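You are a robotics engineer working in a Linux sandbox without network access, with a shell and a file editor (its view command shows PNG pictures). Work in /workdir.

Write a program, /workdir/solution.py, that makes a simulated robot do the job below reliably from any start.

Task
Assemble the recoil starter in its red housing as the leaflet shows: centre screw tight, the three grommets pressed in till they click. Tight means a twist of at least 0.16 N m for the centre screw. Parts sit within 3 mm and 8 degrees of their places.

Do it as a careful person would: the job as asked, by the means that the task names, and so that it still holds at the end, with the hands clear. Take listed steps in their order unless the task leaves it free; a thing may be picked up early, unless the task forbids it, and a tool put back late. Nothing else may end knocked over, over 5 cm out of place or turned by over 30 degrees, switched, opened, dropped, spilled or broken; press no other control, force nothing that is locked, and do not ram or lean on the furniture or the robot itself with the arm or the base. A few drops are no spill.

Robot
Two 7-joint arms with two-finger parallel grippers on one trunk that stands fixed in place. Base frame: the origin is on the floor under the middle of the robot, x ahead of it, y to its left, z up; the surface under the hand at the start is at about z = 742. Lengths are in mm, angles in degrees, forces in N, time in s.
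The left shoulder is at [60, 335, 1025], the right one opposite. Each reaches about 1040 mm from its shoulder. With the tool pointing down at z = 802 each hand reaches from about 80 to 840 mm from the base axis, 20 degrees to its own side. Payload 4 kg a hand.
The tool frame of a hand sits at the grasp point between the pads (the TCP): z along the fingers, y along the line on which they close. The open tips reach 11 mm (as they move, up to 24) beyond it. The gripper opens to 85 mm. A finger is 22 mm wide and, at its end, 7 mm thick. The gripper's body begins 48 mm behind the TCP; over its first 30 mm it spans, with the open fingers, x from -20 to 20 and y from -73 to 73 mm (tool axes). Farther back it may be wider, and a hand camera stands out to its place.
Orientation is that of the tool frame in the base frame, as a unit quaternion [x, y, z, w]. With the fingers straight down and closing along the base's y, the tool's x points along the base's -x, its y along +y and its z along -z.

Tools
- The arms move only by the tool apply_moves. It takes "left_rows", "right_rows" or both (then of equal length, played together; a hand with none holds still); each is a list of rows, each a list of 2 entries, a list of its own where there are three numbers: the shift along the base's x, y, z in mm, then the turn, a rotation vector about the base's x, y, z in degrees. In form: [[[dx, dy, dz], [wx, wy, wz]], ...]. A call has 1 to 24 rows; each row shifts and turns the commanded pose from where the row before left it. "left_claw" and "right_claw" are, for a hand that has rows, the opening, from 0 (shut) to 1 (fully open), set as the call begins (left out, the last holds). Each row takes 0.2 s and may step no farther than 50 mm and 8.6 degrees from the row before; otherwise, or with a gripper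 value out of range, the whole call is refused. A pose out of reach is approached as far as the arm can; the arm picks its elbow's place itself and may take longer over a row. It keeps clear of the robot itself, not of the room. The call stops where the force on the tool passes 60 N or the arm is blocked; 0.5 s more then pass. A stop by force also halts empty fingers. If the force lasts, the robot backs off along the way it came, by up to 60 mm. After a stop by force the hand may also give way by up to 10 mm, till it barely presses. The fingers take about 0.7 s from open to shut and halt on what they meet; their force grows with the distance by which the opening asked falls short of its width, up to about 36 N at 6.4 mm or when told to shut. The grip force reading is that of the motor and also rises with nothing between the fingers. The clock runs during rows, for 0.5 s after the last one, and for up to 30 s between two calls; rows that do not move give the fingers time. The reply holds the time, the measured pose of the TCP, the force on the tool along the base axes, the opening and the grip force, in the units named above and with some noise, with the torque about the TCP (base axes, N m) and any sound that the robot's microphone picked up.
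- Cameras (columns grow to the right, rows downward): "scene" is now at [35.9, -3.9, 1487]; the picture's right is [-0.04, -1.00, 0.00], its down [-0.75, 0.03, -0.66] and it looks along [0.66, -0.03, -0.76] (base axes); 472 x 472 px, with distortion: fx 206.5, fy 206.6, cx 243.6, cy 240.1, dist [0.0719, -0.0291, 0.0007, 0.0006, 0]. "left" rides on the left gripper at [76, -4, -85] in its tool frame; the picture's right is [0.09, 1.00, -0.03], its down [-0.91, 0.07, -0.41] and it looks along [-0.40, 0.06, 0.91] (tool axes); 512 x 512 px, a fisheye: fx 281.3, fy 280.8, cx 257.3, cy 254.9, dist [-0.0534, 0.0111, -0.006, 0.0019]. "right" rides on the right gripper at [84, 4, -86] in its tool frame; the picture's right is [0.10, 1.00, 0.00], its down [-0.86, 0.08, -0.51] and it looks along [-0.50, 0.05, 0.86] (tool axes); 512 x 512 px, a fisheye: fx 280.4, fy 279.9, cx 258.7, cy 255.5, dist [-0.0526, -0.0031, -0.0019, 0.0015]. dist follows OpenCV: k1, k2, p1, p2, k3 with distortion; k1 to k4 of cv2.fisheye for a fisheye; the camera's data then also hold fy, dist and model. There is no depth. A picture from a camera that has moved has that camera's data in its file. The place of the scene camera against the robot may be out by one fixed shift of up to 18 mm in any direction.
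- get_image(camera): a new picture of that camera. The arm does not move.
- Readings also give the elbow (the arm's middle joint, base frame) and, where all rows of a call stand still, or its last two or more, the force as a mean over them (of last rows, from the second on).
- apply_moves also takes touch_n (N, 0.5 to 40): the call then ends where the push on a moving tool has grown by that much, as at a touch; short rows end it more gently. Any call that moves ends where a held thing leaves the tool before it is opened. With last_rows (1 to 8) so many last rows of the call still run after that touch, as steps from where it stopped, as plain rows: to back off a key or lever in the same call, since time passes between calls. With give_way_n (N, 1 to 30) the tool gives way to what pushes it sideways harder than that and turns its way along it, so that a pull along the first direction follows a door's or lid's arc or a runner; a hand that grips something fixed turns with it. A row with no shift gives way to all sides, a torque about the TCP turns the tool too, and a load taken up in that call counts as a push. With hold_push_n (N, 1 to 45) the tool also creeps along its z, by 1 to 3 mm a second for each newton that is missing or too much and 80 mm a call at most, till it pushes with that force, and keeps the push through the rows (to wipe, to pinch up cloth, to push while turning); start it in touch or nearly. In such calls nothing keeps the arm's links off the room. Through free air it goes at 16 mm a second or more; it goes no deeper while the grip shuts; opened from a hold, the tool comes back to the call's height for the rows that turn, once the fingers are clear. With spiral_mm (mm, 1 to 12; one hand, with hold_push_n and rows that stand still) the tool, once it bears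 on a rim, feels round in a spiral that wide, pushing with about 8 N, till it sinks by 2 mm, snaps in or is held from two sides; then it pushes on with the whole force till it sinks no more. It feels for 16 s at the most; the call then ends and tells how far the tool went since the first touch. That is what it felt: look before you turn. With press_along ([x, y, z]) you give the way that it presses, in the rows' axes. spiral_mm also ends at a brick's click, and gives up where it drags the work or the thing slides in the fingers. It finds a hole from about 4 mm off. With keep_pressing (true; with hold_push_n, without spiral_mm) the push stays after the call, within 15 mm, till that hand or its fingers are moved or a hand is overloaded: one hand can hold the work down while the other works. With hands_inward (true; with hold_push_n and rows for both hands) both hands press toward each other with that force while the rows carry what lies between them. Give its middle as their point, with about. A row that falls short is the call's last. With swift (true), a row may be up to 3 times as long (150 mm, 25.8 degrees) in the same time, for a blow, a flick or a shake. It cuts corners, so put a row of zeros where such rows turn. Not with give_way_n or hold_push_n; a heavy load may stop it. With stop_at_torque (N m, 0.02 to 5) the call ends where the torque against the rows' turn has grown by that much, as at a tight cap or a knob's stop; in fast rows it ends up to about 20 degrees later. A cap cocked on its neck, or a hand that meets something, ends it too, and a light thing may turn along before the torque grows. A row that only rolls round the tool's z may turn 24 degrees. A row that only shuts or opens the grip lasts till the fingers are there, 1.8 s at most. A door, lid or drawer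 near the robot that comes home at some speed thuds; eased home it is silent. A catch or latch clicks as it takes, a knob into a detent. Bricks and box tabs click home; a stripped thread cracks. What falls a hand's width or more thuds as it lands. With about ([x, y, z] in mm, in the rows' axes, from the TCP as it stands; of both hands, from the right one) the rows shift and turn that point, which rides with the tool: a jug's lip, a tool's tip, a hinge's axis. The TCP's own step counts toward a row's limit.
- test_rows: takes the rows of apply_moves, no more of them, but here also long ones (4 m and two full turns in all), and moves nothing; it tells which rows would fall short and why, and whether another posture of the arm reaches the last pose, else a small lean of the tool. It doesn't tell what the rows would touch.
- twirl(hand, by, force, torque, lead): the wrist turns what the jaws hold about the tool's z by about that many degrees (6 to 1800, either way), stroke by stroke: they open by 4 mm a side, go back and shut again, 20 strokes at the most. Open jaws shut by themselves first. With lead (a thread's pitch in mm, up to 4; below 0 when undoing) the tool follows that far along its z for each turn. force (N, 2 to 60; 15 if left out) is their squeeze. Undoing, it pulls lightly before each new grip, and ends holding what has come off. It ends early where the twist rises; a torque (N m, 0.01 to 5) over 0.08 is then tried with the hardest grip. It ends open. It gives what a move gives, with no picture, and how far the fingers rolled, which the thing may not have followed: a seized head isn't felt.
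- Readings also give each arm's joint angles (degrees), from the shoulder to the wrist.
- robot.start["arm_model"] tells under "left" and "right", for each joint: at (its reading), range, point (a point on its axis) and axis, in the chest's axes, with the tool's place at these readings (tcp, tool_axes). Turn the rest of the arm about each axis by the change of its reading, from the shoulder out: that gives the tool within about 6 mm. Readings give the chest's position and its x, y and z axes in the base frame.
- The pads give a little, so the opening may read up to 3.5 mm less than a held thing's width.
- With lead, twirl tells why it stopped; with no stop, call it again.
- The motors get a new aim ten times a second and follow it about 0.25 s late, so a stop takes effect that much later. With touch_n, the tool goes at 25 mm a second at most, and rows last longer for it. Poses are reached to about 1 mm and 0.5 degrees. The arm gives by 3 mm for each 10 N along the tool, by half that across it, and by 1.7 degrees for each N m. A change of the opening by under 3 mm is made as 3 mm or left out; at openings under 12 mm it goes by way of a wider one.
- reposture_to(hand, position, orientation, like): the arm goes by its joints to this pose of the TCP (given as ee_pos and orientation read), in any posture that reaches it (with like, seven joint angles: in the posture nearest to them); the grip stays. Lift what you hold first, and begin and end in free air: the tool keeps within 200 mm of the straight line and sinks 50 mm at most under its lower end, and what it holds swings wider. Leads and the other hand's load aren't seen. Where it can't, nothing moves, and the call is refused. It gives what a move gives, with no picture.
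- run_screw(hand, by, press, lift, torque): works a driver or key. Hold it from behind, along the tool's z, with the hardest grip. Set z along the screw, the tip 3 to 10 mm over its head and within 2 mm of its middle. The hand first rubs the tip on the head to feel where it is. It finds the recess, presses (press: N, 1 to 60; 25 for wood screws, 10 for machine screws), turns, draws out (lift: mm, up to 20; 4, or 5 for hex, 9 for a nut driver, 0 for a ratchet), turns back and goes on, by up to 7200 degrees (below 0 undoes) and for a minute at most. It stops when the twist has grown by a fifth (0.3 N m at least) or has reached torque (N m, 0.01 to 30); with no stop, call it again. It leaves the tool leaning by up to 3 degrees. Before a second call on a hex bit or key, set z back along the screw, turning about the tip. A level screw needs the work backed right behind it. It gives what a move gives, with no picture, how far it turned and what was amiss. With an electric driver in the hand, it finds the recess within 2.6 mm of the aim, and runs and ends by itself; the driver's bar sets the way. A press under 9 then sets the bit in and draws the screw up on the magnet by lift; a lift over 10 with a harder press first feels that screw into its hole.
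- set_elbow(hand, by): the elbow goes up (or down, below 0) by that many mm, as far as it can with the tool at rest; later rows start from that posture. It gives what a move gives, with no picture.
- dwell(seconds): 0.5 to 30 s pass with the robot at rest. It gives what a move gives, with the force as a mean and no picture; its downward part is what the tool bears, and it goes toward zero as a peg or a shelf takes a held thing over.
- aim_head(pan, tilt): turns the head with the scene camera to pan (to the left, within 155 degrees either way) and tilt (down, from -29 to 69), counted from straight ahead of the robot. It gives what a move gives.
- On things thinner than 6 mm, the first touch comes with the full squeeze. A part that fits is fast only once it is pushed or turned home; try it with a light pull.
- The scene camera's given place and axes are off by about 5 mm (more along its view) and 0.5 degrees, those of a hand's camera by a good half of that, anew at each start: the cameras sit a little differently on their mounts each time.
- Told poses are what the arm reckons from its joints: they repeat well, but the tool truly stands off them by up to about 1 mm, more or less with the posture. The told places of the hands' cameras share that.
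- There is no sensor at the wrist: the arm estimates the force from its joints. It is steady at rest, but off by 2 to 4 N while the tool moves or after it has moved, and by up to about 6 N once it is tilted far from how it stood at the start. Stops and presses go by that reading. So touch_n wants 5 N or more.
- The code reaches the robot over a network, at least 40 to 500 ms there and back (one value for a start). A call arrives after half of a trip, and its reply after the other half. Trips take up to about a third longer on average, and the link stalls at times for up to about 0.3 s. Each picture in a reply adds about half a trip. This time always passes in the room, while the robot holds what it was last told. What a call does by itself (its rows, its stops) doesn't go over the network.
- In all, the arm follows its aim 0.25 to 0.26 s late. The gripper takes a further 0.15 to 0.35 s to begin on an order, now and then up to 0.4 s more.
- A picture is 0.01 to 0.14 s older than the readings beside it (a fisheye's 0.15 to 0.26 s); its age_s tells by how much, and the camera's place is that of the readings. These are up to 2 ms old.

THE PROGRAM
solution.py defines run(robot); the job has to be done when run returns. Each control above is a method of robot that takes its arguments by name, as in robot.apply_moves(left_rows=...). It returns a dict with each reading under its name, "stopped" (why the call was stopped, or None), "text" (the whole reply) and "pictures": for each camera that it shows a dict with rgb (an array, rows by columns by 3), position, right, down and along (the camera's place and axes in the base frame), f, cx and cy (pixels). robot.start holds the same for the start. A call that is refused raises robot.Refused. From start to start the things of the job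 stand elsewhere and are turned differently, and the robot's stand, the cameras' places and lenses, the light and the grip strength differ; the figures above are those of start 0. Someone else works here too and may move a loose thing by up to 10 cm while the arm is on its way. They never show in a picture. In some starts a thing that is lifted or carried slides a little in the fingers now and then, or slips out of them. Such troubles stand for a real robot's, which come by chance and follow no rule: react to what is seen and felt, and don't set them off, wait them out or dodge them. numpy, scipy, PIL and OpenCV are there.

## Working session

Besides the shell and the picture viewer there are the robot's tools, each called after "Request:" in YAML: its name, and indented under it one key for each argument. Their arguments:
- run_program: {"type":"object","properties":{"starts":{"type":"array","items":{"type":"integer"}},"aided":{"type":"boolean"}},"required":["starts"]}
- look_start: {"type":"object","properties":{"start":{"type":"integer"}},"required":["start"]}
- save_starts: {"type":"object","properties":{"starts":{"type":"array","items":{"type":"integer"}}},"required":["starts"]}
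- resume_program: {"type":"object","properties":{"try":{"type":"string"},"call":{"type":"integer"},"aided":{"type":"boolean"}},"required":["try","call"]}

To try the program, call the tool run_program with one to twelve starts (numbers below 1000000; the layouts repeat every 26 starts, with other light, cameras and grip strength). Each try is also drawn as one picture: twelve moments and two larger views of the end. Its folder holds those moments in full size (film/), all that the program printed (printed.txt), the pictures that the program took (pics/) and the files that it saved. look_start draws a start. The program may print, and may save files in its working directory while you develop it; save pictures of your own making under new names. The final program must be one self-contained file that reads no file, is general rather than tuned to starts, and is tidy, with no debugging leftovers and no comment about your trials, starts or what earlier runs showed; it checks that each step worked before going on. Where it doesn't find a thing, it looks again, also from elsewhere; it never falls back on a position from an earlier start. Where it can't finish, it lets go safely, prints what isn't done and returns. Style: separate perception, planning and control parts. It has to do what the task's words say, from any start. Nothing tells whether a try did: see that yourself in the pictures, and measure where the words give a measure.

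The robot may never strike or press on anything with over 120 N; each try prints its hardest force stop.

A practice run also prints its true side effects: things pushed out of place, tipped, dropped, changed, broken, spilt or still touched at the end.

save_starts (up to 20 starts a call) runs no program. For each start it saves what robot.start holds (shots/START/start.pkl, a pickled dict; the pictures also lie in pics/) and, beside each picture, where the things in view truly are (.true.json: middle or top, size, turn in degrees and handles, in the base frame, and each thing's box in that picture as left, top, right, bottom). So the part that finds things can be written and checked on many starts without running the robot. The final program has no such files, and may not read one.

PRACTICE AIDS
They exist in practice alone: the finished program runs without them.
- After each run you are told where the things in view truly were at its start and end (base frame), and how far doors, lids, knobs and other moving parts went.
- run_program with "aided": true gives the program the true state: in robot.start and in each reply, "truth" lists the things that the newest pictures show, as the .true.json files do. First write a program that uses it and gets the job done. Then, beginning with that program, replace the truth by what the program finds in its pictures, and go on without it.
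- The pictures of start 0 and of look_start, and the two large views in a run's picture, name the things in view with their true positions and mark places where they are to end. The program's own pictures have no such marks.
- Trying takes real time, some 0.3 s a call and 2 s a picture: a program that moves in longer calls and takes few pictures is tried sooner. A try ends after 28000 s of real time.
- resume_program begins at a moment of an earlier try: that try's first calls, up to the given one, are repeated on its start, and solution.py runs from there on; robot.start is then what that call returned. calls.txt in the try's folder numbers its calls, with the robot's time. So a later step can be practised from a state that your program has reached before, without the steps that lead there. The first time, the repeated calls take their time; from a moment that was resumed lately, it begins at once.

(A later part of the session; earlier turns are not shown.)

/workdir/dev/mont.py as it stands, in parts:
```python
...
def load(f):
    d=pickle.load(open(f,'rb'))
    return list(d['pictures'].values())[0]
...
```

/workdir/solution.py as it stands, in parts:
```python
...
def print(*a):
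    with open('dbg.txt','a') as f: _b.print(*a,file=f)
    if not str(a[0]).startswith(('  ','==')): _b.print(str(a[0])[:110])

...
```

View /tmp/a.png

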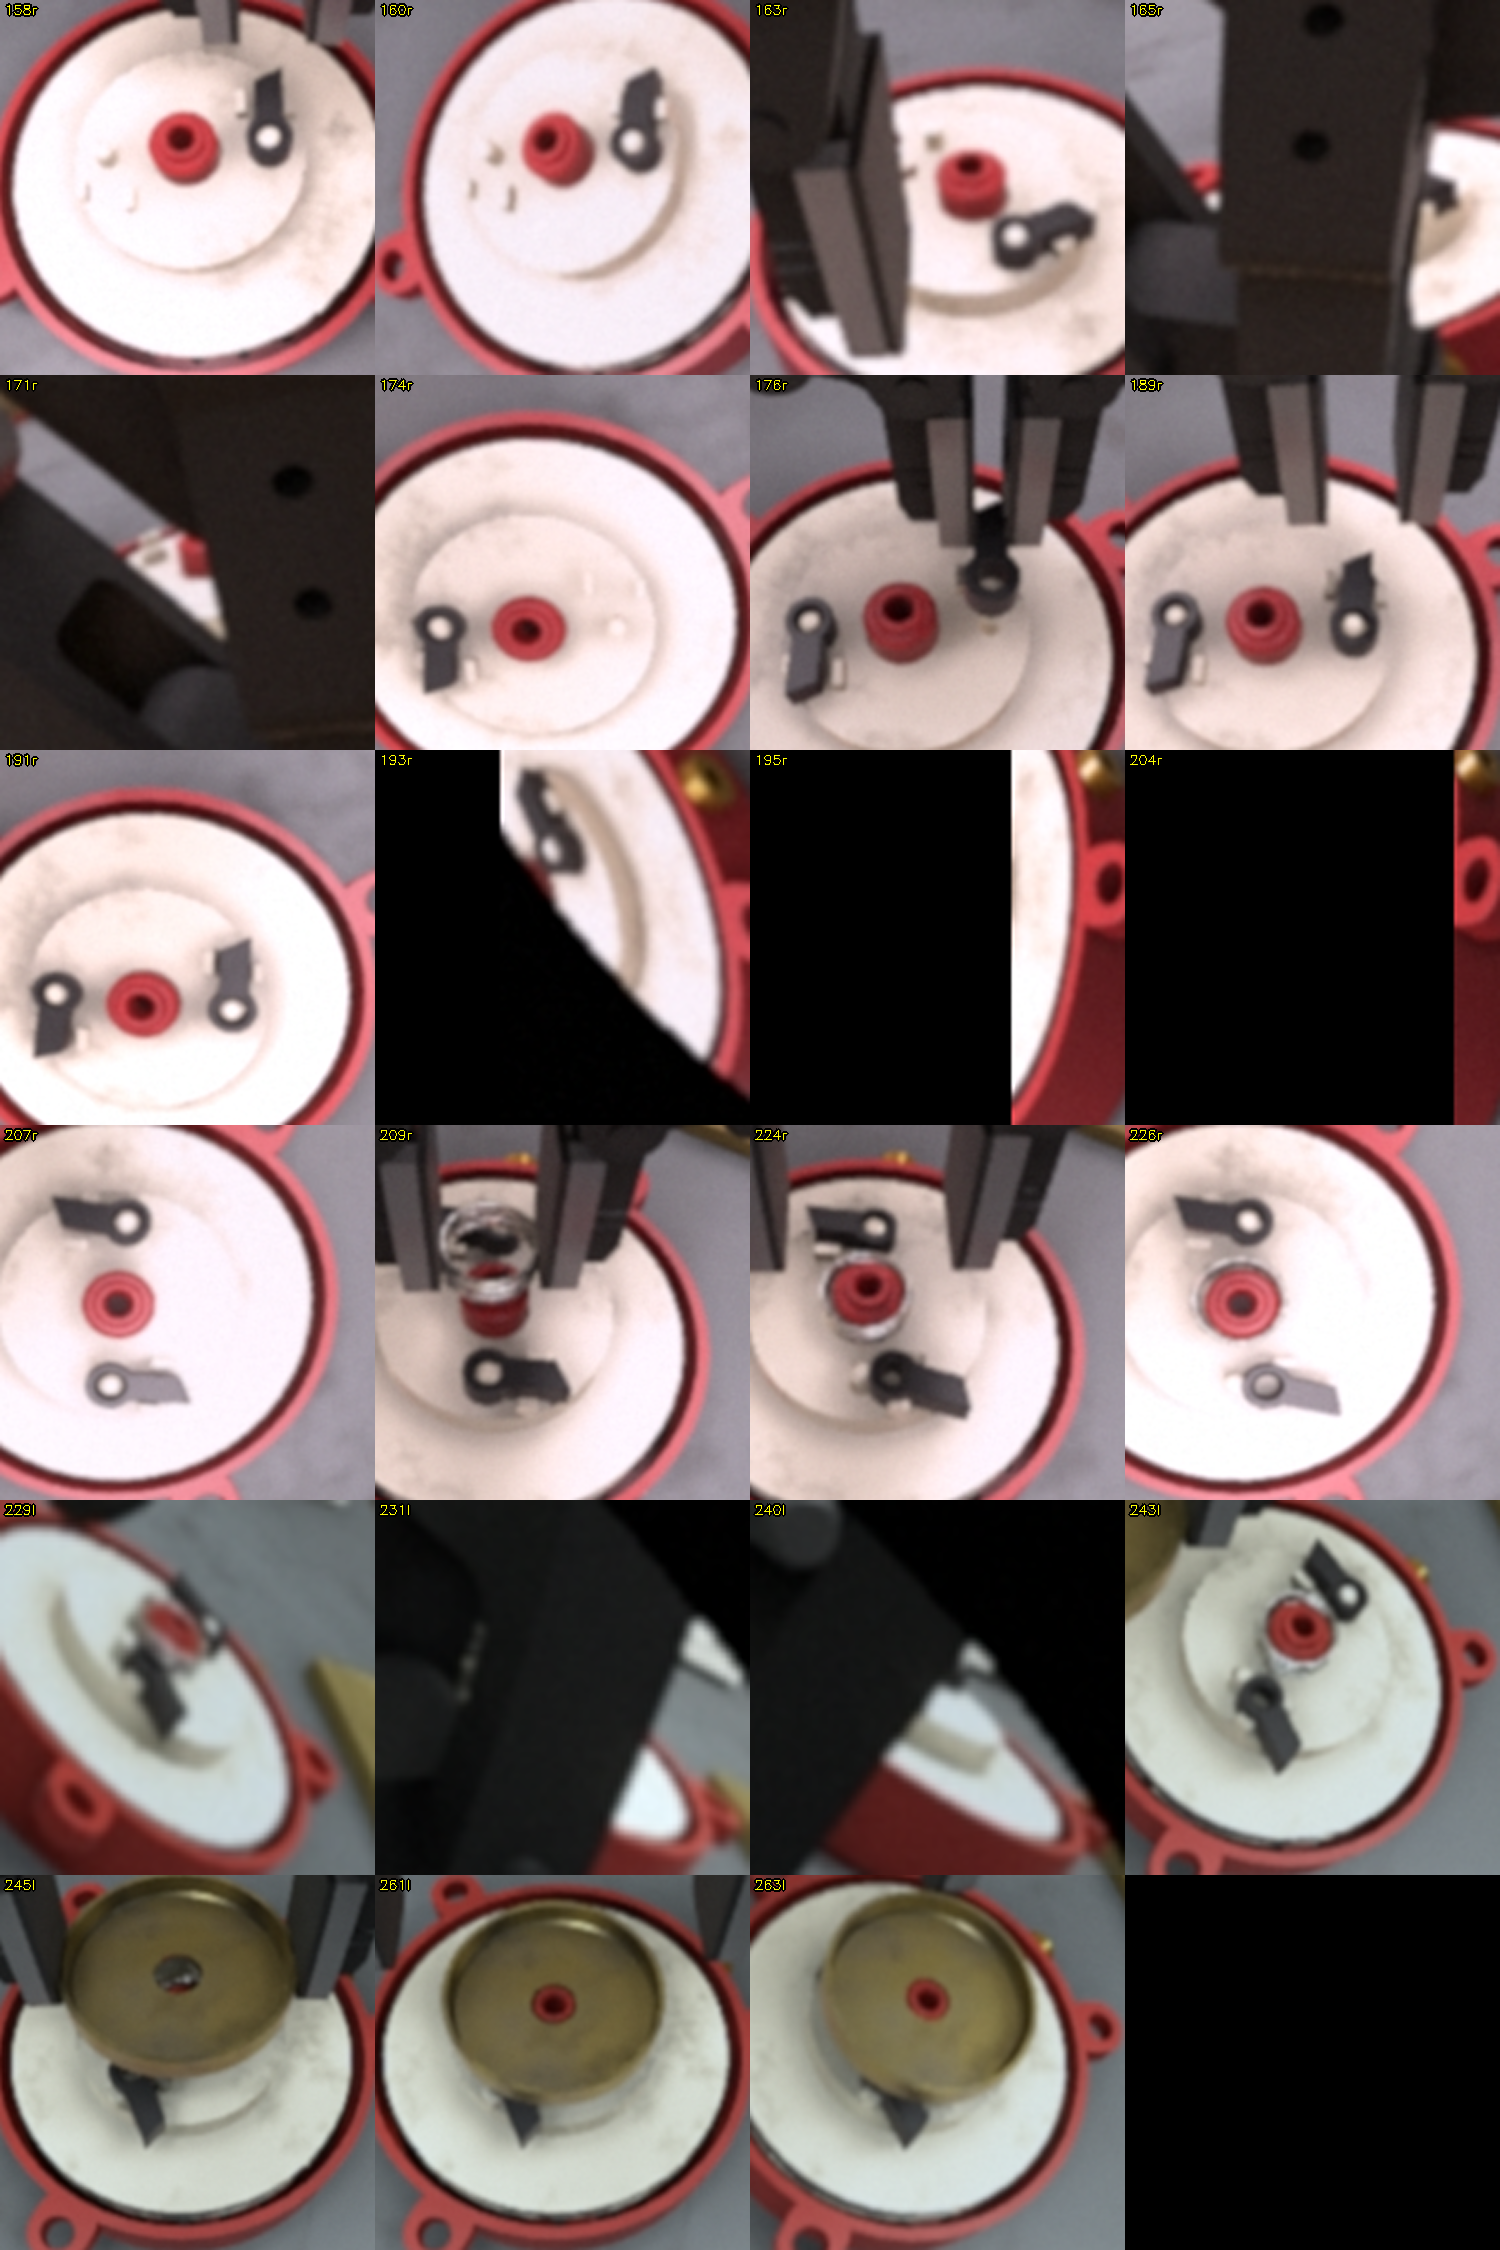

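```bash
cd /workdir && cat /tmp/t3.py; ./py /tmp/t3.py 053_start24 207 226; cat src/40_control.py
```

```text
from off import *
log=pickle.load(open(f'/workdir/runs/{sys.argv[1]}/log.pkl','rb'))
np.set_printoptions(precision=1)
for i in range(int(sys.argv[2]),int(sys.argv[3])):
    n,kw,r=log[i]
    if n!='apply_moves': print(i,n); continue
    print(i,round(r['time'],1),*[(tips(toolof(r,s)).round(1).tolist(),r[s+'_contact_force']) for s in ('left','right')],[l for l in r['text'].split('\n') if l.startswith('heard')])
207 get_image
208 439.4 ([420.7, 379.8, 974.6], [-0.1, -1.0, -0.4]) ([670.9, 6.1, 802.4], [-0.4, 1.2, -0.5]) []
209 get_image
210 441.1 ([420.6, 379.9, 974.6], [-0.1, -1.0, -0.4]) ([669.7, 5.9, 801.5], [-0.1, 1.1, 0.0]) []
211 442.9 ([420.7, 379.9, 974.6], [0.0, -0.9, -0.4]) ([670.1, 6.0, 795.6], [0.4, 0.0, 0.8]) []
212 443.8 ([420.7, 379.9, 974.6], [-0.1, -1.1, -0.3]) ([670.8, 5.8, 801.3], [0.0, 0.3, -0.3]) []
213 445.6 ([420.6, 379.9, 974.6], [-0.1, -1.0, -0.3]) ([670.9, 6.3, 795.4], [-0.2, 0.9, -0.3]) []
214 446.5 ([420.7, 379.9, 974.6], [0.0, -1.0, -0.3]) ([670.0, 6.2, 801.9], [-0.6, 0.8, -0.8]) []
215 448.3 ([420.7, 379.9, 974.6], [0.0, -1.1, -0.4]) ([670.2, 6.8, 795.6], [-0.6, 0.3, 0.0]) []
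216 449.2 ([420.7, 379.9, 974.6], [0.0, -1.1, -0.3]) ([670.0, 6.0, 801.9], [0.0, 0.8, 0.1]) []
217 451.1 ([420.7, 379.9, 974.6], [-0.1, -1.1, -0.3]) ([670.2, 5.6, 796.2], [-0.2, 1.1, 1.0]) []
218 451.9 ([420.7, 379.9, 974.6], [0.0, -1.1, -0.2]) ([669.9, 6.7, 801.8], [0.3, 0.3, -0.3]) []
219 453.8 ([420.7, 379.9, 974.6], [0.1, -1.1, -0.3]) ([670.1, 6.8, 795.6], [0.4, 0.9, 0.8]) []
220 456.4 ([420.6, 379.9, 974.7], [0.1, -1.1, -0.4]) ([670.5, 6.5, 786.2], [-1.2, 1.1, 4.9]) []
221 457.7 ([420.5, 379.9, 974.7], [0.0, -1.1, -0.3]) ([670.7, 6.7, 786.0], [-2.3, 0.5, 8.2]) []
222 460.2 ([420.7, 379.9, 974.6], [0.1, -0.9, -0.6]) ([670.6, 6.4, 786.2], [0.1, 1.9, 0.1]) []
223 462.0 ([420.7, 379.9, 974.6], [0.0, -0.9, -0.6]) ([669.8, 6.5, 810.8], [0.6, 0.7, -1.6]) []
224 get_image
225 464.1 ([420.7, 379.8, 974.6], [-0.2, -1.4, 0.0]) ([697.0, -58.3, 831.2], [-0.6, 1.5, 0.0]) []
# =============================================================================
# Control: the moves of one arm
# =============================================================================

FULL_OPENING = 85.0
TOUCH = 6.0


class Trouble(Exception):
    """Something did not go as planned."""


class Dropped(Trouble):
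    """The held part has left the fingers."""


class Lost(Trouble):
    """A thing was not found anywhere."""


class Arm:
    """One arm with its hand and camera.

    aim is the commanded pose, tool the measured one, and load the held part in the tool frame.
    """

    def __init__(self, robot, side):
        self.robot, self.side = robot, side
        self.reach = Reach(robot.start, side)
        self.sounds = []
        self.read(robot.start)
        self.aim = self.tool
        self.load = None
        self.idle_force = 0.0
        self.mounts = []
        self.correction = np.eye(4)

    @property
    def held(self):
        return self.load.carried(self.tool)

    @property
    def probe(self):
        """The hand's working point in the tool frame, with z pointing back up: the fingertips or the driver's tip."""
        return self.load.frame if self.load and self.load.shape is DRIVER else pose(24 * Z, DOWN)

    @property
    def point(self):
        return (self.tool @ self.probe)[:3, 3]

    @property
    def push(self):
        return self.force[2] - self.idle_force

    @property
    def wrist_play(self):
        """How far the wrist's rolling joints are from their stops."""
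        ranges = np.array(self.robot.start["arm_model"][self.side]["range"])
        return (ranges[:, 1] - abs(self.joints))[4::2].min()

    @property
    def tangled(self):
        """Whether the wrist has turned through to where it is bent backward."""
        return self.joints[5] < -40

    def read(self, reply):
        self.reply = reply
        self.tool = pose(reply[self.side + "_ee_pos"],
                         Rotation.from_quat(reply[self.side + "_orientation"]).as_matrix())
        self.width = reply[self.side + "_width"]
        self.joints = np.array(reply[self.side + "_joint angles"])
        self.force = np.array(reply[self.side + "_contact_force"])
        self.sounds += [line for line in reply["text"].splitlines() if line.startswith("heard")]

    def heard(self, *words):
        return any(word in sound for sound in self.sounds for word in words)

    def play(self, frames, opening=None, **options):
        """Runs through these commanded poses, one a row.  Tells whether the move was stopped."""
        if opening is not None:
            options[self.side + "_claw"] = float(np.clip(opening / FULL_OPENING, 0, 1))
        while frames:
            chunk = [self.aim, *frames[:24]]
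            rows = [[(b - a)[:3, 3].tolist(), turn_vector(b @ inv(a)).tolist()] for a, b in zip(chunk, chunk[1:])]
            try:
                self.read(self.robot.apply_moves(**{self.side + "_rows": rows}, **options))
            except self.robot.Refused as refusal:
                raise Trouble(f"a move was refused ({refusal})") from refusal
            self.aim, frames = chunk[-1], frames[24:]
            reason = self.reply["stopped"]
            if reason or "out of reach" in self.reply["text"]:
                self.aim = self.tool
                if reason and "left the tool" not in reason:
                    return True
                if reason and self.load:
                    raise Dropped(f"the {self.load.shape.name} slipped out of the fingers")
                if reason:
                    frames = chunk[np.argmin([separation(frame, self.tool) for frame in chunk]):] + frames
                frames = frames and self.reach.path(self.aim, frames[0], 20) + frames[1:]
        return False

    def move(self, *targets, step=40.0, rest=0, opening=None, **options):
        frames = [self.aim]
        for target in targets:
            frames += self.reach.path(frames[-1], target, step)
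        return self.play(frames[1:] + frames[-1:] * rest, opening, **options)

    def wait(self, rows=3, opening=None):
        self.play([self.aim] * rows, opening)

    def travel(self, target, height, opening=None):
        """Goes to the target, with the fingertips at least this high on the way."""
        way = [self.reach.leaned(frame) for frame in (raised(self.aim, height), raised(target, height), target)]
        if self.move(*way, step=20 if self.load else 40, rest=2, opening=opening):
            raise Trouble(f"the {self.side} arm was stopped on its way")

    def take_posture(self, target, joints):
        """Brings the arm, with its tool at the target, into a posture like this one."""
        if abs(self.joints - joints).max() > 50:
            try:
                self.read(self.robot.reposture_to(
                    hand=self.side, position=target[:3, 3].tolist(), like=list(joints),
                    orientation=Rotation.from_matrix(target[:3, :3]).as_quat().tolist()))
            except self.robot.Refused as refusal:
                print(f"The {self.side} arm stays in its posture ({refusal}).")
            self.aim = self.tool

    def settle(self, target, tolerance):
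        """Comes down on the target again and again, allowing for the joints' friction, till it is met."""
        aim = target
        for slack in (1, 1, 1.2, 1.5, 2):
            self.move(shifted(aim, 6 * Z), step=15)
            self.move(aim, step=2, rest=2)
            miss = self.point - (target @ self.probe)[:3, 3]
            if norm(miss) > 8:
                raise Trouble(f"the {self.side} arm does not get to its place")
            if norm(miss[:2]) < slack * tolerance:
                break
            aim = shifted(aim, -0.85 * miss)

    def lower(self, height, step=2.0):
        """Lowers the tool till it is at this height.  Tells whether it touched something before."""
        self.idle_force = self.force[2]
        for _ in range(3):
            left = self.tool[2, 3] - height
            if abs(left) < 0.3:
                break
            if self.move(shifted(self.aim, -left * Z), step=step, rest=1, touch_n=TOUCH) or self.push > TOUCH:
                return True
        return False

    def bear(self, push, spot, spin=0.0):
        """Takes one step toward pressing on the spot with this force, turning clockwise about the working point."""
        shift = 0.5 * (spot - self.point)
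        shift[2] = np.clip((self.push - push) / 2.8, -3, 3)
        spun = self.aim @ self.probe @ pose(rotation=turn(-spin * Z)) @ inv(self.probe)
        self.move(shifted(spun, shift), step=6 if spin else 1.5, rest=1)

    def press(self, push):
        """Presses down with this force where the hand touches.  Gives that spot."""
        spot = self.point
        for _ in range(8):
            if self.push > push - 2.5 or self.point[2] < spot[2] - 6:
                break
            self.bear(push, spot)
        return spot

    def lift_off(self, distance):
        """Takes the push off and rises by the distance."""
        height = self.tool[2, 3] + distance
        self.rise(distance + max(self.push, 0) / 2, step=4, rest=1)
        if self.tool[2, 3] < height - 2:
            self.rise(height - self.tool[2, 3], rest=1)
        self.aim = self.tool

    def rise(self, distance, step=8.0, rest=0):
        self.move(self.reach.leaned(shifted(self.aim, distance * Z)), step=step, rest=rest)

    def release(self, opening):
        """Opens the fingers to this width, and wider if they still squeeze something."""
        self.load = None
        self.wait(5, max(opening, self.width + 3.2))
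        if self.reply[self.side + "_grip_force"] > 4:
            self.wait(5, self.width + 5)

    def look(self):
        picture = self.robot.get_image(camera=self.side)["pictures"][self.side]
        axes = np.array([picture["right"], picture["down"], picture["along"]], float).T
        told = pose(picture["position"], Rotation.from_matrix(axes).as_matrix())
        self.mounts.append(inv(self.tool) @ told)
        mount = np.median(self.mounts, 0)
        mount = pose(mount[:3, 3], Rotation.from_matrix(mount[:3, :3]).as_matrix())
        tool = told @ inv(mount)
        view = View(picture, tool @ self.correction @ mount, tool, self.width)
        view.held = [self.load.carried(tool)] if self.load else []
        return view

    def calibrate(self, views):
        """Corrects the camera's told place by where these views show the finger pads."""
        change = inv(pad_error(views))
        self.correction = change @ self.correction
        for view in views:
            view.camera = view.tool @ change @ inv(view.tool) @ view.camera
```

```bash
cd /workdir && cat > /tmp/mkreplay.py <<'EOF'
import pickle,sys
run,a,b=sys.argv[1],int(sys.argv[2]),int(sys.argv[3]); side=sys.argv[4]
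log=pickle.load(open(f'/workdir/runs/{run}/log.pkl','rb'))
calls=[(i,log[i][0],log[i][1]) for i in range(a+1,b+1)]
open('/workdir/solution.py','w').write(f'''
CALLS={calls!r}
def show(robot,tag):
    r=robot.get_image(camera="{side}")
    print(tag,[(t.get("name","")[:12],t.get("middle"),t.get("turn")) for t in r.get("truth",[]) if "pawl" in str(t.get("name","")) or "spring" in str(t.get("name",""))][:4] or str(r.get("truth"))[:300])
def run(robot):
    show(robot,"begin")
    for i,n,kw in CALLS:
        if n=="get_image": continue
        getattr(robot,n)(**kw); show(robot,i)
''')
EOF
python /tmp/mkreplay.py 053_start24 219 225 right; sed -n 218,226p runs/053_start24/calls.txt | cut -c1-120; python - <<'EOF'
import json,glob
f=glob.glob('/workdir/shots/*/pics/*.true.json')[0]; d=json.load(open(f)); print(str(d)[:500])
EOF
```

```text
218 451.9 s apply_moves
219 453.8 s apply_moves
220 456.4 s apply_moves
221 457.7 s apply_moves
222 460.2 s apply_moves
223 462.0 s apply_moves
224 462.2 s get_image
225 464.1 s apply_moves
226 464.3 s get_image
{'time_s': 0.0, 'things': [{'name': 'red starter housing', 'centre': [676.0, 37.0, 770.0], 'size': [115.0, 116.0, 43.0], 'yaw': -96.0, 'tilt': 0, 'foot_top_z': [749.0, 792.0], 'box': [226, 224, 252, 247]}, {'name': 'spring cassette', 'centre': [599.0, 157.0, 754.0], 'size': [54.0, 60.0, 10.0], 'yaw': -105.0, 'tilt': 0, 'foot_top_z': [749.0, 759.0], 'box': [205, 241, 218, 253]}, {'name': 'starter shim', 'centre': [687.0, -84.0, 766.0], 'size': [28.0, 28.0, 1.0], 'yaw': -94.0, 'tilt': 29, 'foot_to
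```

```bash
cd /workdir && sed -i 's/t.get("middle"),t.get("turn")/t.get("centre"),t.get("yaw"),t.get("tilt")/; s/ or "spring" in str(t.get("name",""))/ or "friction spring" in str(t.get("name",""))/' /tmp/mkreplay.py && python /tmp/mkreplay.py 053_start24 219 225 right
```

```text
(no output)
```

Request:
resume_program:
  try: "053_start24"
  call: 219
  aided: true

```text
start 24: the program ran to its end; ended at 465 s after 11 calls; force stops 0; side effects: none; picture: runs/054_start24/film.png
truly, at the start (base frame, mm): red starter housing middle [675.0, 9.0, 770.0], turned -78.0 degrees; spring cassette middle [516.0, 90.0, 754.0], turned -45.0 degrees; starter shim middle [604.0, -144.0, 765.0], turned -92.0 degrees; white rope pulley middle [651.0, 197.0, 761.0], turned -95.0 degrees; black pawl middle [694.0, -126.0, 762.0], turned -12.0 degrees; black pawl middle [653.0, -135.0, 762.0], turned -7.0 degrees; friction spring middle [634.0, -172.0, 762.0], turned -104.0 degrees; gold friction plate middle [503.0, 230.0, 753.0], turned -125.0 degrees; centre screw middle [659.0, -187.0, 766.0], turned -105.0 degrees; rubber grommet middle [542.0, -120.0, 767.0], turned -95.0 degrees; rubber grommet middle [523.0, -145.0, 766.0], turned -103.0 degrees; rubber grommet middle [517.0, -199.0, 766.0], turned -78.0 degrees; new filter middle [537.0, 457.0, 777.0], turned -50.0 degrees; cross screwdriver middle [770.0, 65.0, 763.0], turned -85.0 degrees; scrap tray middle [718.0, 380.0, 763.0], turned -123.0 degrees; orange ring nut middle [520.0, -412.0, 760.0], turned -138.0 degrees
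truly, at the end (base frame, mm): red starter housing middle [677.0, 8.0, 770.0], turned -78.0 degrees; spring cassette middle [667.0, 6.0, 758.0], turned -78.0 degrees; starter shim middle [670.0, 6.0, 764.0], turned -152.0 degrees; white rope pulley middle [670.0, 6.0, 777.0], turned -73.0 degrees; black pawl middle [658.0, 22.0, 786.0], turned 102.0 degrees; black pawl middle [680.0, -10.0, 786.0], turned -77.0 degrees; friction spring middle [670.0, 6.0, 786.0], turned -141.0 degrees; gold friction plate middle [503.0, 230.0, 753.0], turned -125.0 degrees; centre screw middle [659.0, -187.0, 766.0], turned -105.0 degrees; rubber grommet middle [542.0, -120.0, 767.0], turned -95.0 degrees; rubber grommet middle [523.0, -145.0, 766.0], turned -103.0 degrees; rubber grommet middle [517.0, -199.0, 766.0], turned -78.0 degrees; cross screwdriver middle [770.0, 65.0, 763.0], turned -85.0 degrees; recoil starter leaflet middle [924.0, -1.0, 892.0], turned -93.0 degrees; new filter middle [537.0, 457.0, 777.0], turned -50.0 degrees; scrap tray middle [718.0, 380.0, 763.0], turned -123.0 degrees
begin [('black pawl', [659.0, 22.0, 786.0], 107.0, 0), ('black pawl', [680.0, -11.0, 786.0], -77.0, 0), ('friction spr', [670.0, 6.0, 795.0], -141.0, 2)]
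220 [('black pawl', [658.0, 22.0, 786.0], 102.0, 0), ('black pawl', [680.0, -10.0, 786.0], -77.0, 0), ('friction spr', [671.0, 6.0, 786.0], -141.0, 1)]
221 [('black pawl', [658.0, 22.0, 786.0], 102.0, 0), ('black pawl', [680.0, -10.0, 786.0], -77.0, 0), ('friction spr', [671.0, 6.0, 786.0], -141.0, 1)]
222 [('black pawl', [658.0, 22.0, 786.0], 102.0, 0), ('black pawl', [680.0, -10.0, 786.0], -77.0, 0), ('friction spr', [670.0, 6.0, 786.0], -141.0, 0)]
223 [('black pawl', [658.0, 22.0, 786.0], 102.0, 0), ('black pawl', [680.0, -10.0, 786.0], -77.0, 0), ('friction spr', [670.0, 6.0, 786.0], -141.0, 0)]
225 [('black pawl', [658.0, 22.0, 786.0], 102.0, 0), ('black pawl', [680.0, -10.0, 786.0], -77.0, 0), ('friction spr', [670.0, 6.0, 786.0], -141.0, 0)]
```

```bash
cd /workdir && sed -n '/^def slide/,$p' src/20_vision.py; grep -n "^def \|^class " src/20_vision.py
```

```text
def slide(view, body, reach, others=()):
    """Slides the body, at its height, to the best match within reach pixels."""
    scores = view.match(body, reach, others)
    row, column = np.unravel_index(scores.argmax(), scores.shape)
    middle = body.middle
    target = view.on_plane(view.project(middle) + (column - reach, row - reach), middle[2])
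    return replace(body.moved(target - middle), support=scores.max()) if scores.any() else replace(body, support=0.0)


def distinct(bodies, distance, count):
    """The best supported bodies that lie apart from each other."""
    kept = []
    for body in sorted(bodies, key=lambda b: -b.support):
        if len(kept) < count and all(body.apart(other) > distance for other in kept):
            kept.append(body)
    return kept


def search(view, guesses, centre, radius, grain, known=(), heading=None):
    """Slides each guess over the disc round the centre, in steps of grain mm, and lists its best places."""
    reach, found = 26, []
    overhead = Overhead(view, (view.eye[2] - centre[2]) / grain, known, heading)
    count = int(np.ceil(radius / ((reach - 2) * grain)))
    steps = (np.arange(count) - (count - 1) / 2) * 2 * (reach - 2) * grain
    for x, y in product(steps, steps):
        spot = centre + (x, y, 0)
        if np.hypot(x, y) < radius + reach * grain and overhead.sees(spot):
            for guess in guesses:
                found.append(slide(overhead, guess.moved((spot - guess.middle) * (1, 1, 0)), reach))
    return [body for body in found if norm((body.middle - centre)[:2]) < radius]


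def triangulate(views, body, reach, spread, others=()):
    """Moves the body to where the lines of sight through its best match in each view meet."""
    stiffness, pull = np.diag(0.2 / np.square(spread[:3])), np.zeros(3)
    for view in views:
        pixels = int(np.clip(reach * view.focal[0] / norm(body.middle - view.eye), 3, MARGIN - 2))
        seen = slide(view, body, pixels, others)
        ray = unit(seen.middle - view.eye)
        across = (np.eye(3) - np.outer(ray, ray)) * min(1, max(seen.support, 0) / 0.4) ** 4
        stiffness, pull = stiffness + across, pull + across @ (seen.middle - body.middle)
    return body.moved(np.linalg.solve(stiffness, pull))


def pad_error(views):
    """The shift and turn, in the tool frame, by which the told camera sees its own pads displaced."""
    errors, weights = [], []
    for view in views:
        pads = Body(Pads(view.width), view.tool)
        ray = unit(pads.position - view.eye)
        starts = [slide(view, pads.moved(depth * ray), 22) for depth in np.arange(-10, 10.1, 1.0)]
        seen = fit([view], pads, (4, 4, 4, 0.3, 0.3, 0.3), start=max(starts, key=lambda b: b.support),
                   reaches=(3, 2, 1.5, 1.5, 1.5))
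        error = inv(view.tool) @ seen.frame
        errors.append(np.r_[error[:3, 3], turn_vector(error)])
        weights.append(seen.support ** 6 + 1e-9)
    error = np.average(errors, 0, weights)
    return pose(error[:3], turn(error[3:]))


24:def windows(padded, pixels, reach):
30:class View:
157:class Overhead(View):
188:def edge_hits(view, body, others):
198:def support(views, body, others=()):
210:def evenness(views, body, others):
217:def fit(views, body, spread, reaches=(4, 3, 2, 1.5, 1.5), others=(), start=None):
255:def slide(view, body, reach, others=()):
264:def distinct(bodies, distance, count):
273:def search(view, guesses, centre, radius, grain, known=(), heading=None):
287:def triangulate(views, body, reach, spread, others=()):
299:def pad_error(views):
```

```bash
cd /workdir && for s in 053_start21 053_start23; do echo "#### $s"; awk '/== fit the shim/{p=1} /== fit the rope/{p=0} p' runs/$s/dbg.txt | cut -c1-170 | grep -v "in hand" | head -64; done
```

```text
#### 053_start21
== fit the shim 58
  see shim [619.1 -27.3 744.2] 17 -1 0.84
  grasp right 9.2 [ 2. -1. 30.] [  5.  14. -19.] [-8.6 -5.   0.6] 9 False
  down False [ 0.3 -0.  -0.2]
  width -22.5
Trying to fit the shim: the fingers missed the shim.
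== fit the shim 72
  stray (634, -26, 734, 81, 0.77, 0.0, 0.12) (571, -148, 730, 0, 0.13, 0.0, 0.33) (618, -17, 740, 0, 0.95, 0.8, 0.96) (621, -22, 741, 0, 0.23, 0.0, 0.26) (618, -17, 740, 
  confirm [617.6 -16.5 740.1] 0 0.88 0.73 0.94
  see shim [617.6 -16.5 739.4] 0 0 0.88
  see shim [617.8 -16.7 738.8] 0 0 0.91
  grasp right 61.3 [ 0. -0. -8.] [-0.  -0.   3.3] 0 True
  stray (635, -28, 738, 74, 0.7, 0.0, 0.03) (549, -151, 730, 0, 0.12, 0.0, 0.48) (602, -27, 740, 2, 0.95, 0.8, 0.96) (602, -27, 740, 0, 0.94, 0.79, 0.95) (603, 75, 732, 7
  confirm [602.3 -27.3 740.2] 0 0.91 0.76 0.96
  see shim [602.3 -27.3 739.4] 0 0 0.91
  see shim [602.9 -27.  738.9] 0 0 0.8
  grasp right 67.0 [ -8. -44. -10.] [ -8. -44. -10.] [10.2 10.2 10.5] 7 True
  down True [-0.2  0.7 -1.8]
  width -6.1
Trying to fit the shim: the fingers missed the shim.
== fit the shim 129
  stray (636, -32, 733, 75, 0.76, 0.0, 0.13) (635, -28, 737, 74, 0.67, 0.0, 0.04) (572, -149, 730, 0, 0.15, 0.0, 0.21) (600, -27, 740, 0, 0.03, 0.0, 0.03) (620, -52, 740,
  confirm [620.5 -51.9 740.7] 0 0.9 0.82 0.98
  see shim [620.5 -51.9 739.9] 0 0 0.9
  see shim [620.3 -51.5 739.7] 0 0 0.91
  grasp right 61.3 [ 0. -0. -8.] [-0.   0.   3.3] 0 True
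  stray (636, -31, 734, 75, 0.76, 0.0, 0.04) (610, -56, 739, 2, 0.92, 0.92, 0.94) (610, -56, 739, 0, 0.93, 0.93, 0.96) (610, -56, 739, 0, 0.93, 0.92, 0.96) (584, 63, 737,
  confirm [609.9 -55.7 739.9] 0 0.87 0.87 0.95
  see shim [609.9 -55.7 739.1] 0 0 0.87
  see shim [610.8 -55.7 738.6] 0 0 0.85
  grasp right 66.9 [ -8. -44. -10.] [ -8. -44. -10.] [10.2 10.2 10.5] 7 True
  down True [-0.2  0.6 -1.6]
  width -1.0
Trying to fit the shim: the shim slipped out of the fingers.
== fit the shim 187
  stray (635, -26, 734, 79, 0.65, 0.0, 0.05) (610, -57, 740, 7, 0.93, 0.92, 0.94) (610, -57, 741, 0, 0.89, 0.89, 0.95) (610, -57, 741, 0, 0.9, 0.9, 0.94) (597, 72, 737, 4
  confirm [610.5 -56.5 740.4] 0 0.87 0.86 0.94
  see shim [610.5 -56.5 739.6] 0 0 0.87
  see shim [610.9 -56.1 739.6] 0 0 0.84
  grasp right 62.0 [-15. -42. -20.] [ -8. -44. -10.] [11.8  8.2 10.5] 7 True
  down True [-0.2  0.2 -2.4]
  width -0.4
Trying to fit the shim: the shim slipped out of the fingers.
== fit the shim 217
  stray (634, -27, 734, 81, 0.78, 0.0, 0.11) (655, -139, 730, 0, 0.16, 0.0, 0.03) (643, -140, 730, 0, 0.16, 0.0, 0.03) (610, -56, 740, 0, 0.92, 0.91, 0.95) (597, 68, 733,
  confirm [610.1 -56.1 740.4] 0 0.89 0.89 0.97
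  see shim [610.1 -56.1 739.7] 0 0 0.89
  see shim [610.7 -56.  739.1] 0 0 0.84
  grasp right 61.9 [ -8. -44. -10.] [ -8. -44. -10.] [10.2 10.2 10.5] 7 True
  down True [-0.1  0.8 -2.4]
  width -0.4
Trying to fit the shim: the shim slipped out of the fingers.
== fit the shim 250
  stray (644, -16, 743, 0, 0.18, 0.0, 0.67) (644, -29, 746, 0, 0.12, 0.0, 0.26) (611, -55, 740, 0, 0.95, 0.94, 0.97) (611, -55, 740, 0, 0.95, 0.94, 0.97) (715, -88, 747, 
  confirm [610.9 -55.1 740.7] 0 0.91 0.9 0.99
  see shim [610.9 -55.1 740. ] 0 0 0.91
  see shim [612.2 -55.6 738.3] 0 0 0.84
  grasp right 61.3 [ 0. -0. -9.] [-0.   0.   3.3] 0 True
  stray (644, -17, 744, 0, 0.17, 0.0, 0.54) (615, -65, 740, 0, 0.94, 0.94, 0.97) (619, -5, 736, 82, 0.59, 0.0, 0.02) (615, -65, 740, 0, 0.94, 0.94, 0.97) (713, -86, 748, 
  confirm [615.2 -65.2 740.2] 0 0.85 0.85 0.96
  see shim [615.2 -65.2 739.5] 0 0 0.85
  see shim [615.7 -65.3 738.8] 0 0 0.79
  grasp right 66.9 [-15. -42. -20.] [ -8. -44. -10.] [11.8  8.2 10.5] 7 True
  down True [ 0.1  0.3 -2.7]
#### 053_start23
== fit the shim 83
  see shim [612.6 -78.6 749.4] 26 1 0.84
  grasp right 6.1 [-2. -4. -0.] [ 20.  11. -62.] [-10.3   0.    1. ] 9 False
  down False [-0.   0.4  0. ]
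  width -26.5
Trying to fit the shim: the fingers missed the shim.
== fit the shim 98
  stray (622, -78, 742, 0, 0.21, 0.0, 0.66) (725, -203, 734, 0, 0.15, 0.0, 0.04) (578, -194, 736, 0, 0.08, 0.0, 0.03) (615, -80, 742, 0, 0.18, 0.0, 0.47) (552, -158, 750,
  stray (627, -96, 752, 0, 0.15, 0.0, 0.48) (625, -77, 748, 0, 0.18, 0.0, 0.86) (598, -194, 735, 0, 0.09, 0.0, 0.02) (552, -84, 751, 0, 0.18, 0.0, 0.49) (553, -158, 750, 
  stray (845, -1, 734, 0, 0.22, 0.0, 0.13) (815, -202, 734, 0, 0.14, 0.0, 0.03) (789, -203, 734, 0, 0.15, 0.0, 0.03) (613, 51, 740, 0, 0.25, 0.0, 0.73) (692, -157, 749, 0
  stray (566, -215, 735, 0, 0.0, 0.0, 0.16) (633, -217, 734, 0, 0.01, 0.0, 0.0) (596, -215, 734, 0, 0.0, 0.0, 0.04) (552, -158, 750, 0, 0.27, 0.0, 0.61) (693, -156, 742, 
  stray (718, 42, 734, 0, 0.07, 0.0, 0.27) (681, 100, 734, 0, 0.01, 0.0, 0.12) (618, -58, 734, 0, 0.08, 0.0, 0.03) (612, 58, 737, 0, 0.23, 0.0, 0.65) (618, 15, 752, 0, 0.
  stray (612, -321, 737, 0, 0.13, 0.0, 0.86) (551, -101, 746, 0, 0.17, 0.0, 0.21) (625, -105, 749, 0, 0.16, 0.0, 0.14) (523, -165, 744, 0, 0.28, 0.0, 0.63) (551, -125, 75
  stray (593, 200, 734, 0, 0.0, 0.0, 0.0) (525, -58, 734, 0, 0.08, 0.0, 0.06) (607, -58, 734, 0, 0.09, 0.0, 0.03) (634, 114, 757, 0, 0.16, 0.0, 0.3) (626, 59, 746, 45, 0.
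  stray (859, -132, 735, 0, 0.06, 0.0, 0.32) (831, -119, 734, 0, 0.17, 0.0, 0.53) (635, -218, 735, 0, 0.02, 0.0, 0.58) (693, -157, 743, 0, 0.49, 0.0, 0.75) (692, -157, 74
  confirm [ 692.4 -157.4  743.9] 0 0.44 0.0 0.63
  stray (845, -15, 736, 0, 0.24, 0.0, 0.15) (848, 91, 736, 0, 0.21, 0.0, 0.07) (718, 48, 733, 0, 0.16, 0.0, 0.19) (649, 60, 748, 26, 0.6, 0.0, 0.78) (616, 83, 737, 0, 0.3
  stray (735, 182, 748, 53, 0.73, 0.0, 0.3) (685, 106, 735, 0, 0.01, 0.0, 0.15) (661, 103, 725, 58, 0.6, 0.0, 0.04) (648, 82, 744, 43, 0.7, 0.0, 0.17) (716, 185, 742, 27,
  stray (604, 91, 735, 0, 0.02, 0.0, 0.14) (591, 229, 736, 51, 0.75, 0.0, 0.22) (575, 327, 735, 0, 0.04, 0.0, 0.02)
  stray (857, 253, 735, 0, 0.17, 0.0, 0.44) (680, 107, 734, 0, 0.01, 0.0, 0.07) (839, 141, 734, 0, 0.14, 0.0, 0.04) (664, 74, 740, 52, 0.75, 0.0, 0.1) (652, 61, 738, 0, 0
  see shim [ 547.1 -160.8  742.6] 28 -2 0.3
Trying to fit the shim: the shim was not found.
== fit the shim 187
  stray (625, -77, 748, 0, 0.13, 0.0, 0.81) (737, -203, 733, 0, 0.12, 0.0, 0.03) (702, -194, 735, 0, 0.1, 0.0, 0.11) (552, -158, 750, 0, 0.25, 0.0, 0.62) (689, -154, 746,
  stray (621, -88, 736, 48, 0.58, 0.0, 0.14) (597, 33, 735, 0, 0.08, 0.0, 0.03) (552, -104, 750, 0, 0.2, 0.0, 0.57) (550, -154, 751, 0, 0.2, 0.0, 0.69) (552, -104, 751, 0
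  stray (848, -2, 733, 0, 0.26, 0.0, 0.14) (617, -80, 745, 0, 0.17, 0.0, 0.66) (856, -33, 736, 0, 0.19, 0.0, 0.39) (705, -166, 735, 36, 0.57, 0.0, 0.69) (692, -156, 745, 
  stray (633, -219, 734, 0, 0.07, 0.0, 0.51) (564, -219, 734, 0, 0.05, 0.0, 0.33) (613, -185, 733, 0, 0.07, 0.0, 0.08) (693, -152, 758, 0, 0.3, 0.0, 0.4) (552, -158, 751,
  stray (721, 47, 735, 0, 0.05, 0.0, 0.57) (705, 145, 735, 0, 0.07, 0.0, 0.07) (675, 98, 734, 0, 0.0, 0.0, 0.0) (640, 115, 752, 0, 0.17, 0.0, 0.48) (611, 18, 760, 0, 0.19
  stray (619, -319, 736, 0, 0.17, 0.0, 0.84) (549, -101, 748, 0, 0.09, 0.0, 0.02) (543, -146, 748, 0, 0.0, 0.0, 0.0) (524, -165, 743, 0, 0.33, 0.0, 0.54) (552, -164, 743,
  confirm [ 524.5 -164.1  742.3] 0 0.28 0.0 0.64
  stray (606, 42, 732, 38, 0.58, 0.0, 0.07) (594, 69, 735, 0, 0.02, 0.0, 0.04) (609, 96, 735, 0, 0.0, 0.0, 0.13) (608, 13, 759, 0, 0.18, 0.0, 0.87) (630, 119, 758, 0, 0.1
  stray (837, -119, 734, 0, 0.08, 0.0, 0.23) (861, -133, 751, 70, 0.55, 0.0, 0.43) (635, -219, 735, 0, 0.05, 0.0, 0.33) (693, -157, 743, 0, 0.52, 0.0, 0.81) (693, -157, 7
  confirm [ 864.6 -133.6  733.6] 0 0.04 0.0 0.03
  confirm [ 691.8 -157.3  747.9] 0 0.3 0.0 0.71
  stray (846, -12, 735, 0, 0.26, 0.0, 0.13) (852, -43, 742, 0, 0.3, 0.0, 0.16) (678, 95, 734, 0, 0.01, 0.0, 0.03) (650, 59, 753, 14, 0.58, 0.12, 0.92) (611, 53, 735, 0, 0
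  stray (709, 142, 734, 0, 0.04, 0.0, 0.02) (695, 172, 735, 0, 0.07, 0.0, 0.03) (605, 91, 735, 0, 0.01, 0.0, 0.08) (623, 78, 739, 0, 0.0, 0.0, 0.0) (611, 18, 759, 0, 0.2,
  stray (602, 83, 736, 40, 0.59, 0.0, 0.05) (576, 326, 735, 0, 0.02, 0.0, 0.08) (617, 105, 734, 0, 0.01, 0.0, 0.02) (554, 283, 734, 0, 0.01, 0.0, 0.43) (545, 296, 735, 0,
  stray (851, 256, 742, 0, 0.23, 0.0, 0.46) (680, 107, 735, 0, 0.0, 0.0, 0.09) (622, 315, 734, 0, 0.01, 0.0, 0.02) (652, 77, 740, 39, 0.77, 0.0, 0.46) (635, 43, 751, 60, 
  see shim [ 686.6 -157.8  755.1] 5 0 0.32
Trying to fit the shim: the shim was not found.
== fit the shim 288
  stray (623, -70, 744, 0, 0.14, 0.0, 0.61) (674, 10, 734, 0, 0.0, 0.0, 0.0) (652, -3, 734, 0, 0.12, 0.0, 0.04) (693, -157, 743, 0, 0.51, 0.0, 0.52) (546, -118, 752, 0, 0
  confirm [ 692.2 -157.   745.1] 0 0.39 0.0 0.69
  stray (624, -83, 749, 0, 0.22, 0.0, 0.78) (595, 44, 735, 0, 0.0, 0.0, 0.01) (604, 14, 735, 0, 0.1, 0.0, 0.04) (552, -158, 751, 0, 0.26, 0.0, 0.67) (552, -104, 751, 0, 0
  stray (620, -73, 757, 81, 0.75, 0.6, 0.96) (849, -17, 742, 29, 0.69, 0.56, 0.72) (764, 18, 735, 0, 0.07, 0.0, 0.03) (620, -73, 757, 81, 0.74, 0.59, 0.96) (692, -156, 74
  confirm [622.3 -79.2 742.4] 0 0.21 0.0 0.45
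  confirm [847.6 -17.8 733.2] 0 0.2 0.0 0.23
  confirm [ 691.9 -160.   749.3] 0 0.28 0.0 0.67
  stray (558, -179, 735, 60, 0.58, 0.0, 0.02) (630, -186, 734, 0, 0.09, 0.0, 0.03) (609, -185, 734, 0, 0.09, 0.0, 0.02) (552, -161, 752, 0, 0.18, 0.0, 0.44) (546, -159, 7
  stray (722, 63, 734, 0, 0.09, 0.0, 0.63) (634, 173, 755, 47, 0.59, 0.0, 0.09) (709, 119, 736, 0, 0.12, 0.0, 0.08) (612, 54, 736, 0, 0.28, 0.0, 0.53) (612, 54, 735, 0, 0
  stray (613, -193, 735, 0, 0.1, 0.0, 0.03) (562, -186, 735, 0, 0.09, 0.0, 0.02) (599, -186, 734, 0, 0.1, 0.0, 0.04) (552, -165, 743, 0, 0.53, 0.0, 0.56) (552, -158, 751,
  stray (605, 198, 741, 32, 0.6, 0.0, 0.06) (595, 48, 734, 0, 0.0, 0.0, 0.0) (607, 174, 752, 34, 0.59, 0.0, 0.13) (623, 21, 734, 0, 0.16, 0.0, 0.3) (612, 12, 758, 0, 0.13
  stray (839, -112, 761, 58, 0.55, 0.0, 0.08) (814, -134, 735, 0, 0.09, 0.0, 0.03) (629, -178, 734, 60, 0.58, 0.0, 0.03) (670, -116, 744, 0, 0.13, 0.0, 0.42) (679, -152, 
  stray (842, -3, 737, 0, 0.2, 0.0, 0.11) (633, 130, 734, 0, 0.09, 0.0, 0.2) (839, 170, 735, 0, 0.14, 0.0, 0.09) (611, 53, 738, 0, 0.35, 0.0, 0.67) (613, 43, 737, 0, 0.32
  confirm [626.2  27.6 739.3] 0 0.14 0.0 0.87
  stray (613, 315, 738, 49, 0.58, 0.0, 0.03) (667, 354, 735, 0, 0.1, 0.0, 0.07) (673, 99, 734, 0, 0.02, 0.0, 0.3) (716, 188, 748, 49, 0.79, 0.0, 0.7) (651, 60, 738, 0, 0.
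  stray (584, 317, 735, 0, 0.02, 0.0, 0.06) (582, 220, 746, 62, 0.63, 0.0, 0.0) (606, 93, 734, 0, 0.0, 0.0, 0.02) (532, 304, 734, 0, 0.09, 0.0, 0.34) (507, 297, 734, 0, 0
  stray (617, 310, 734, 0, 0.09, 0.0, 0.03) (833, 247, 740, 49, 0.85, 0.0, 0.0) (838, 209, 767, 97, 0.71, 0.0, 0.03) (650, 60, 750, 25, 0.58, 0.21, 0.76) (642, 78, 738, 5
  confirm [649.7  60.5 737.9] 0 0.0 0.0 0.0
  see shim [ 546.4 -124.1  746. ] 20 -1 0.41
Trying to fit the shim: the shim was not found.
Not done: fit the shim, fit the rope pulley, fit the pawl, fit the pawl, fit the friction spring, fit the friction plate, fit the centre screw, run the screw down, tighte
```

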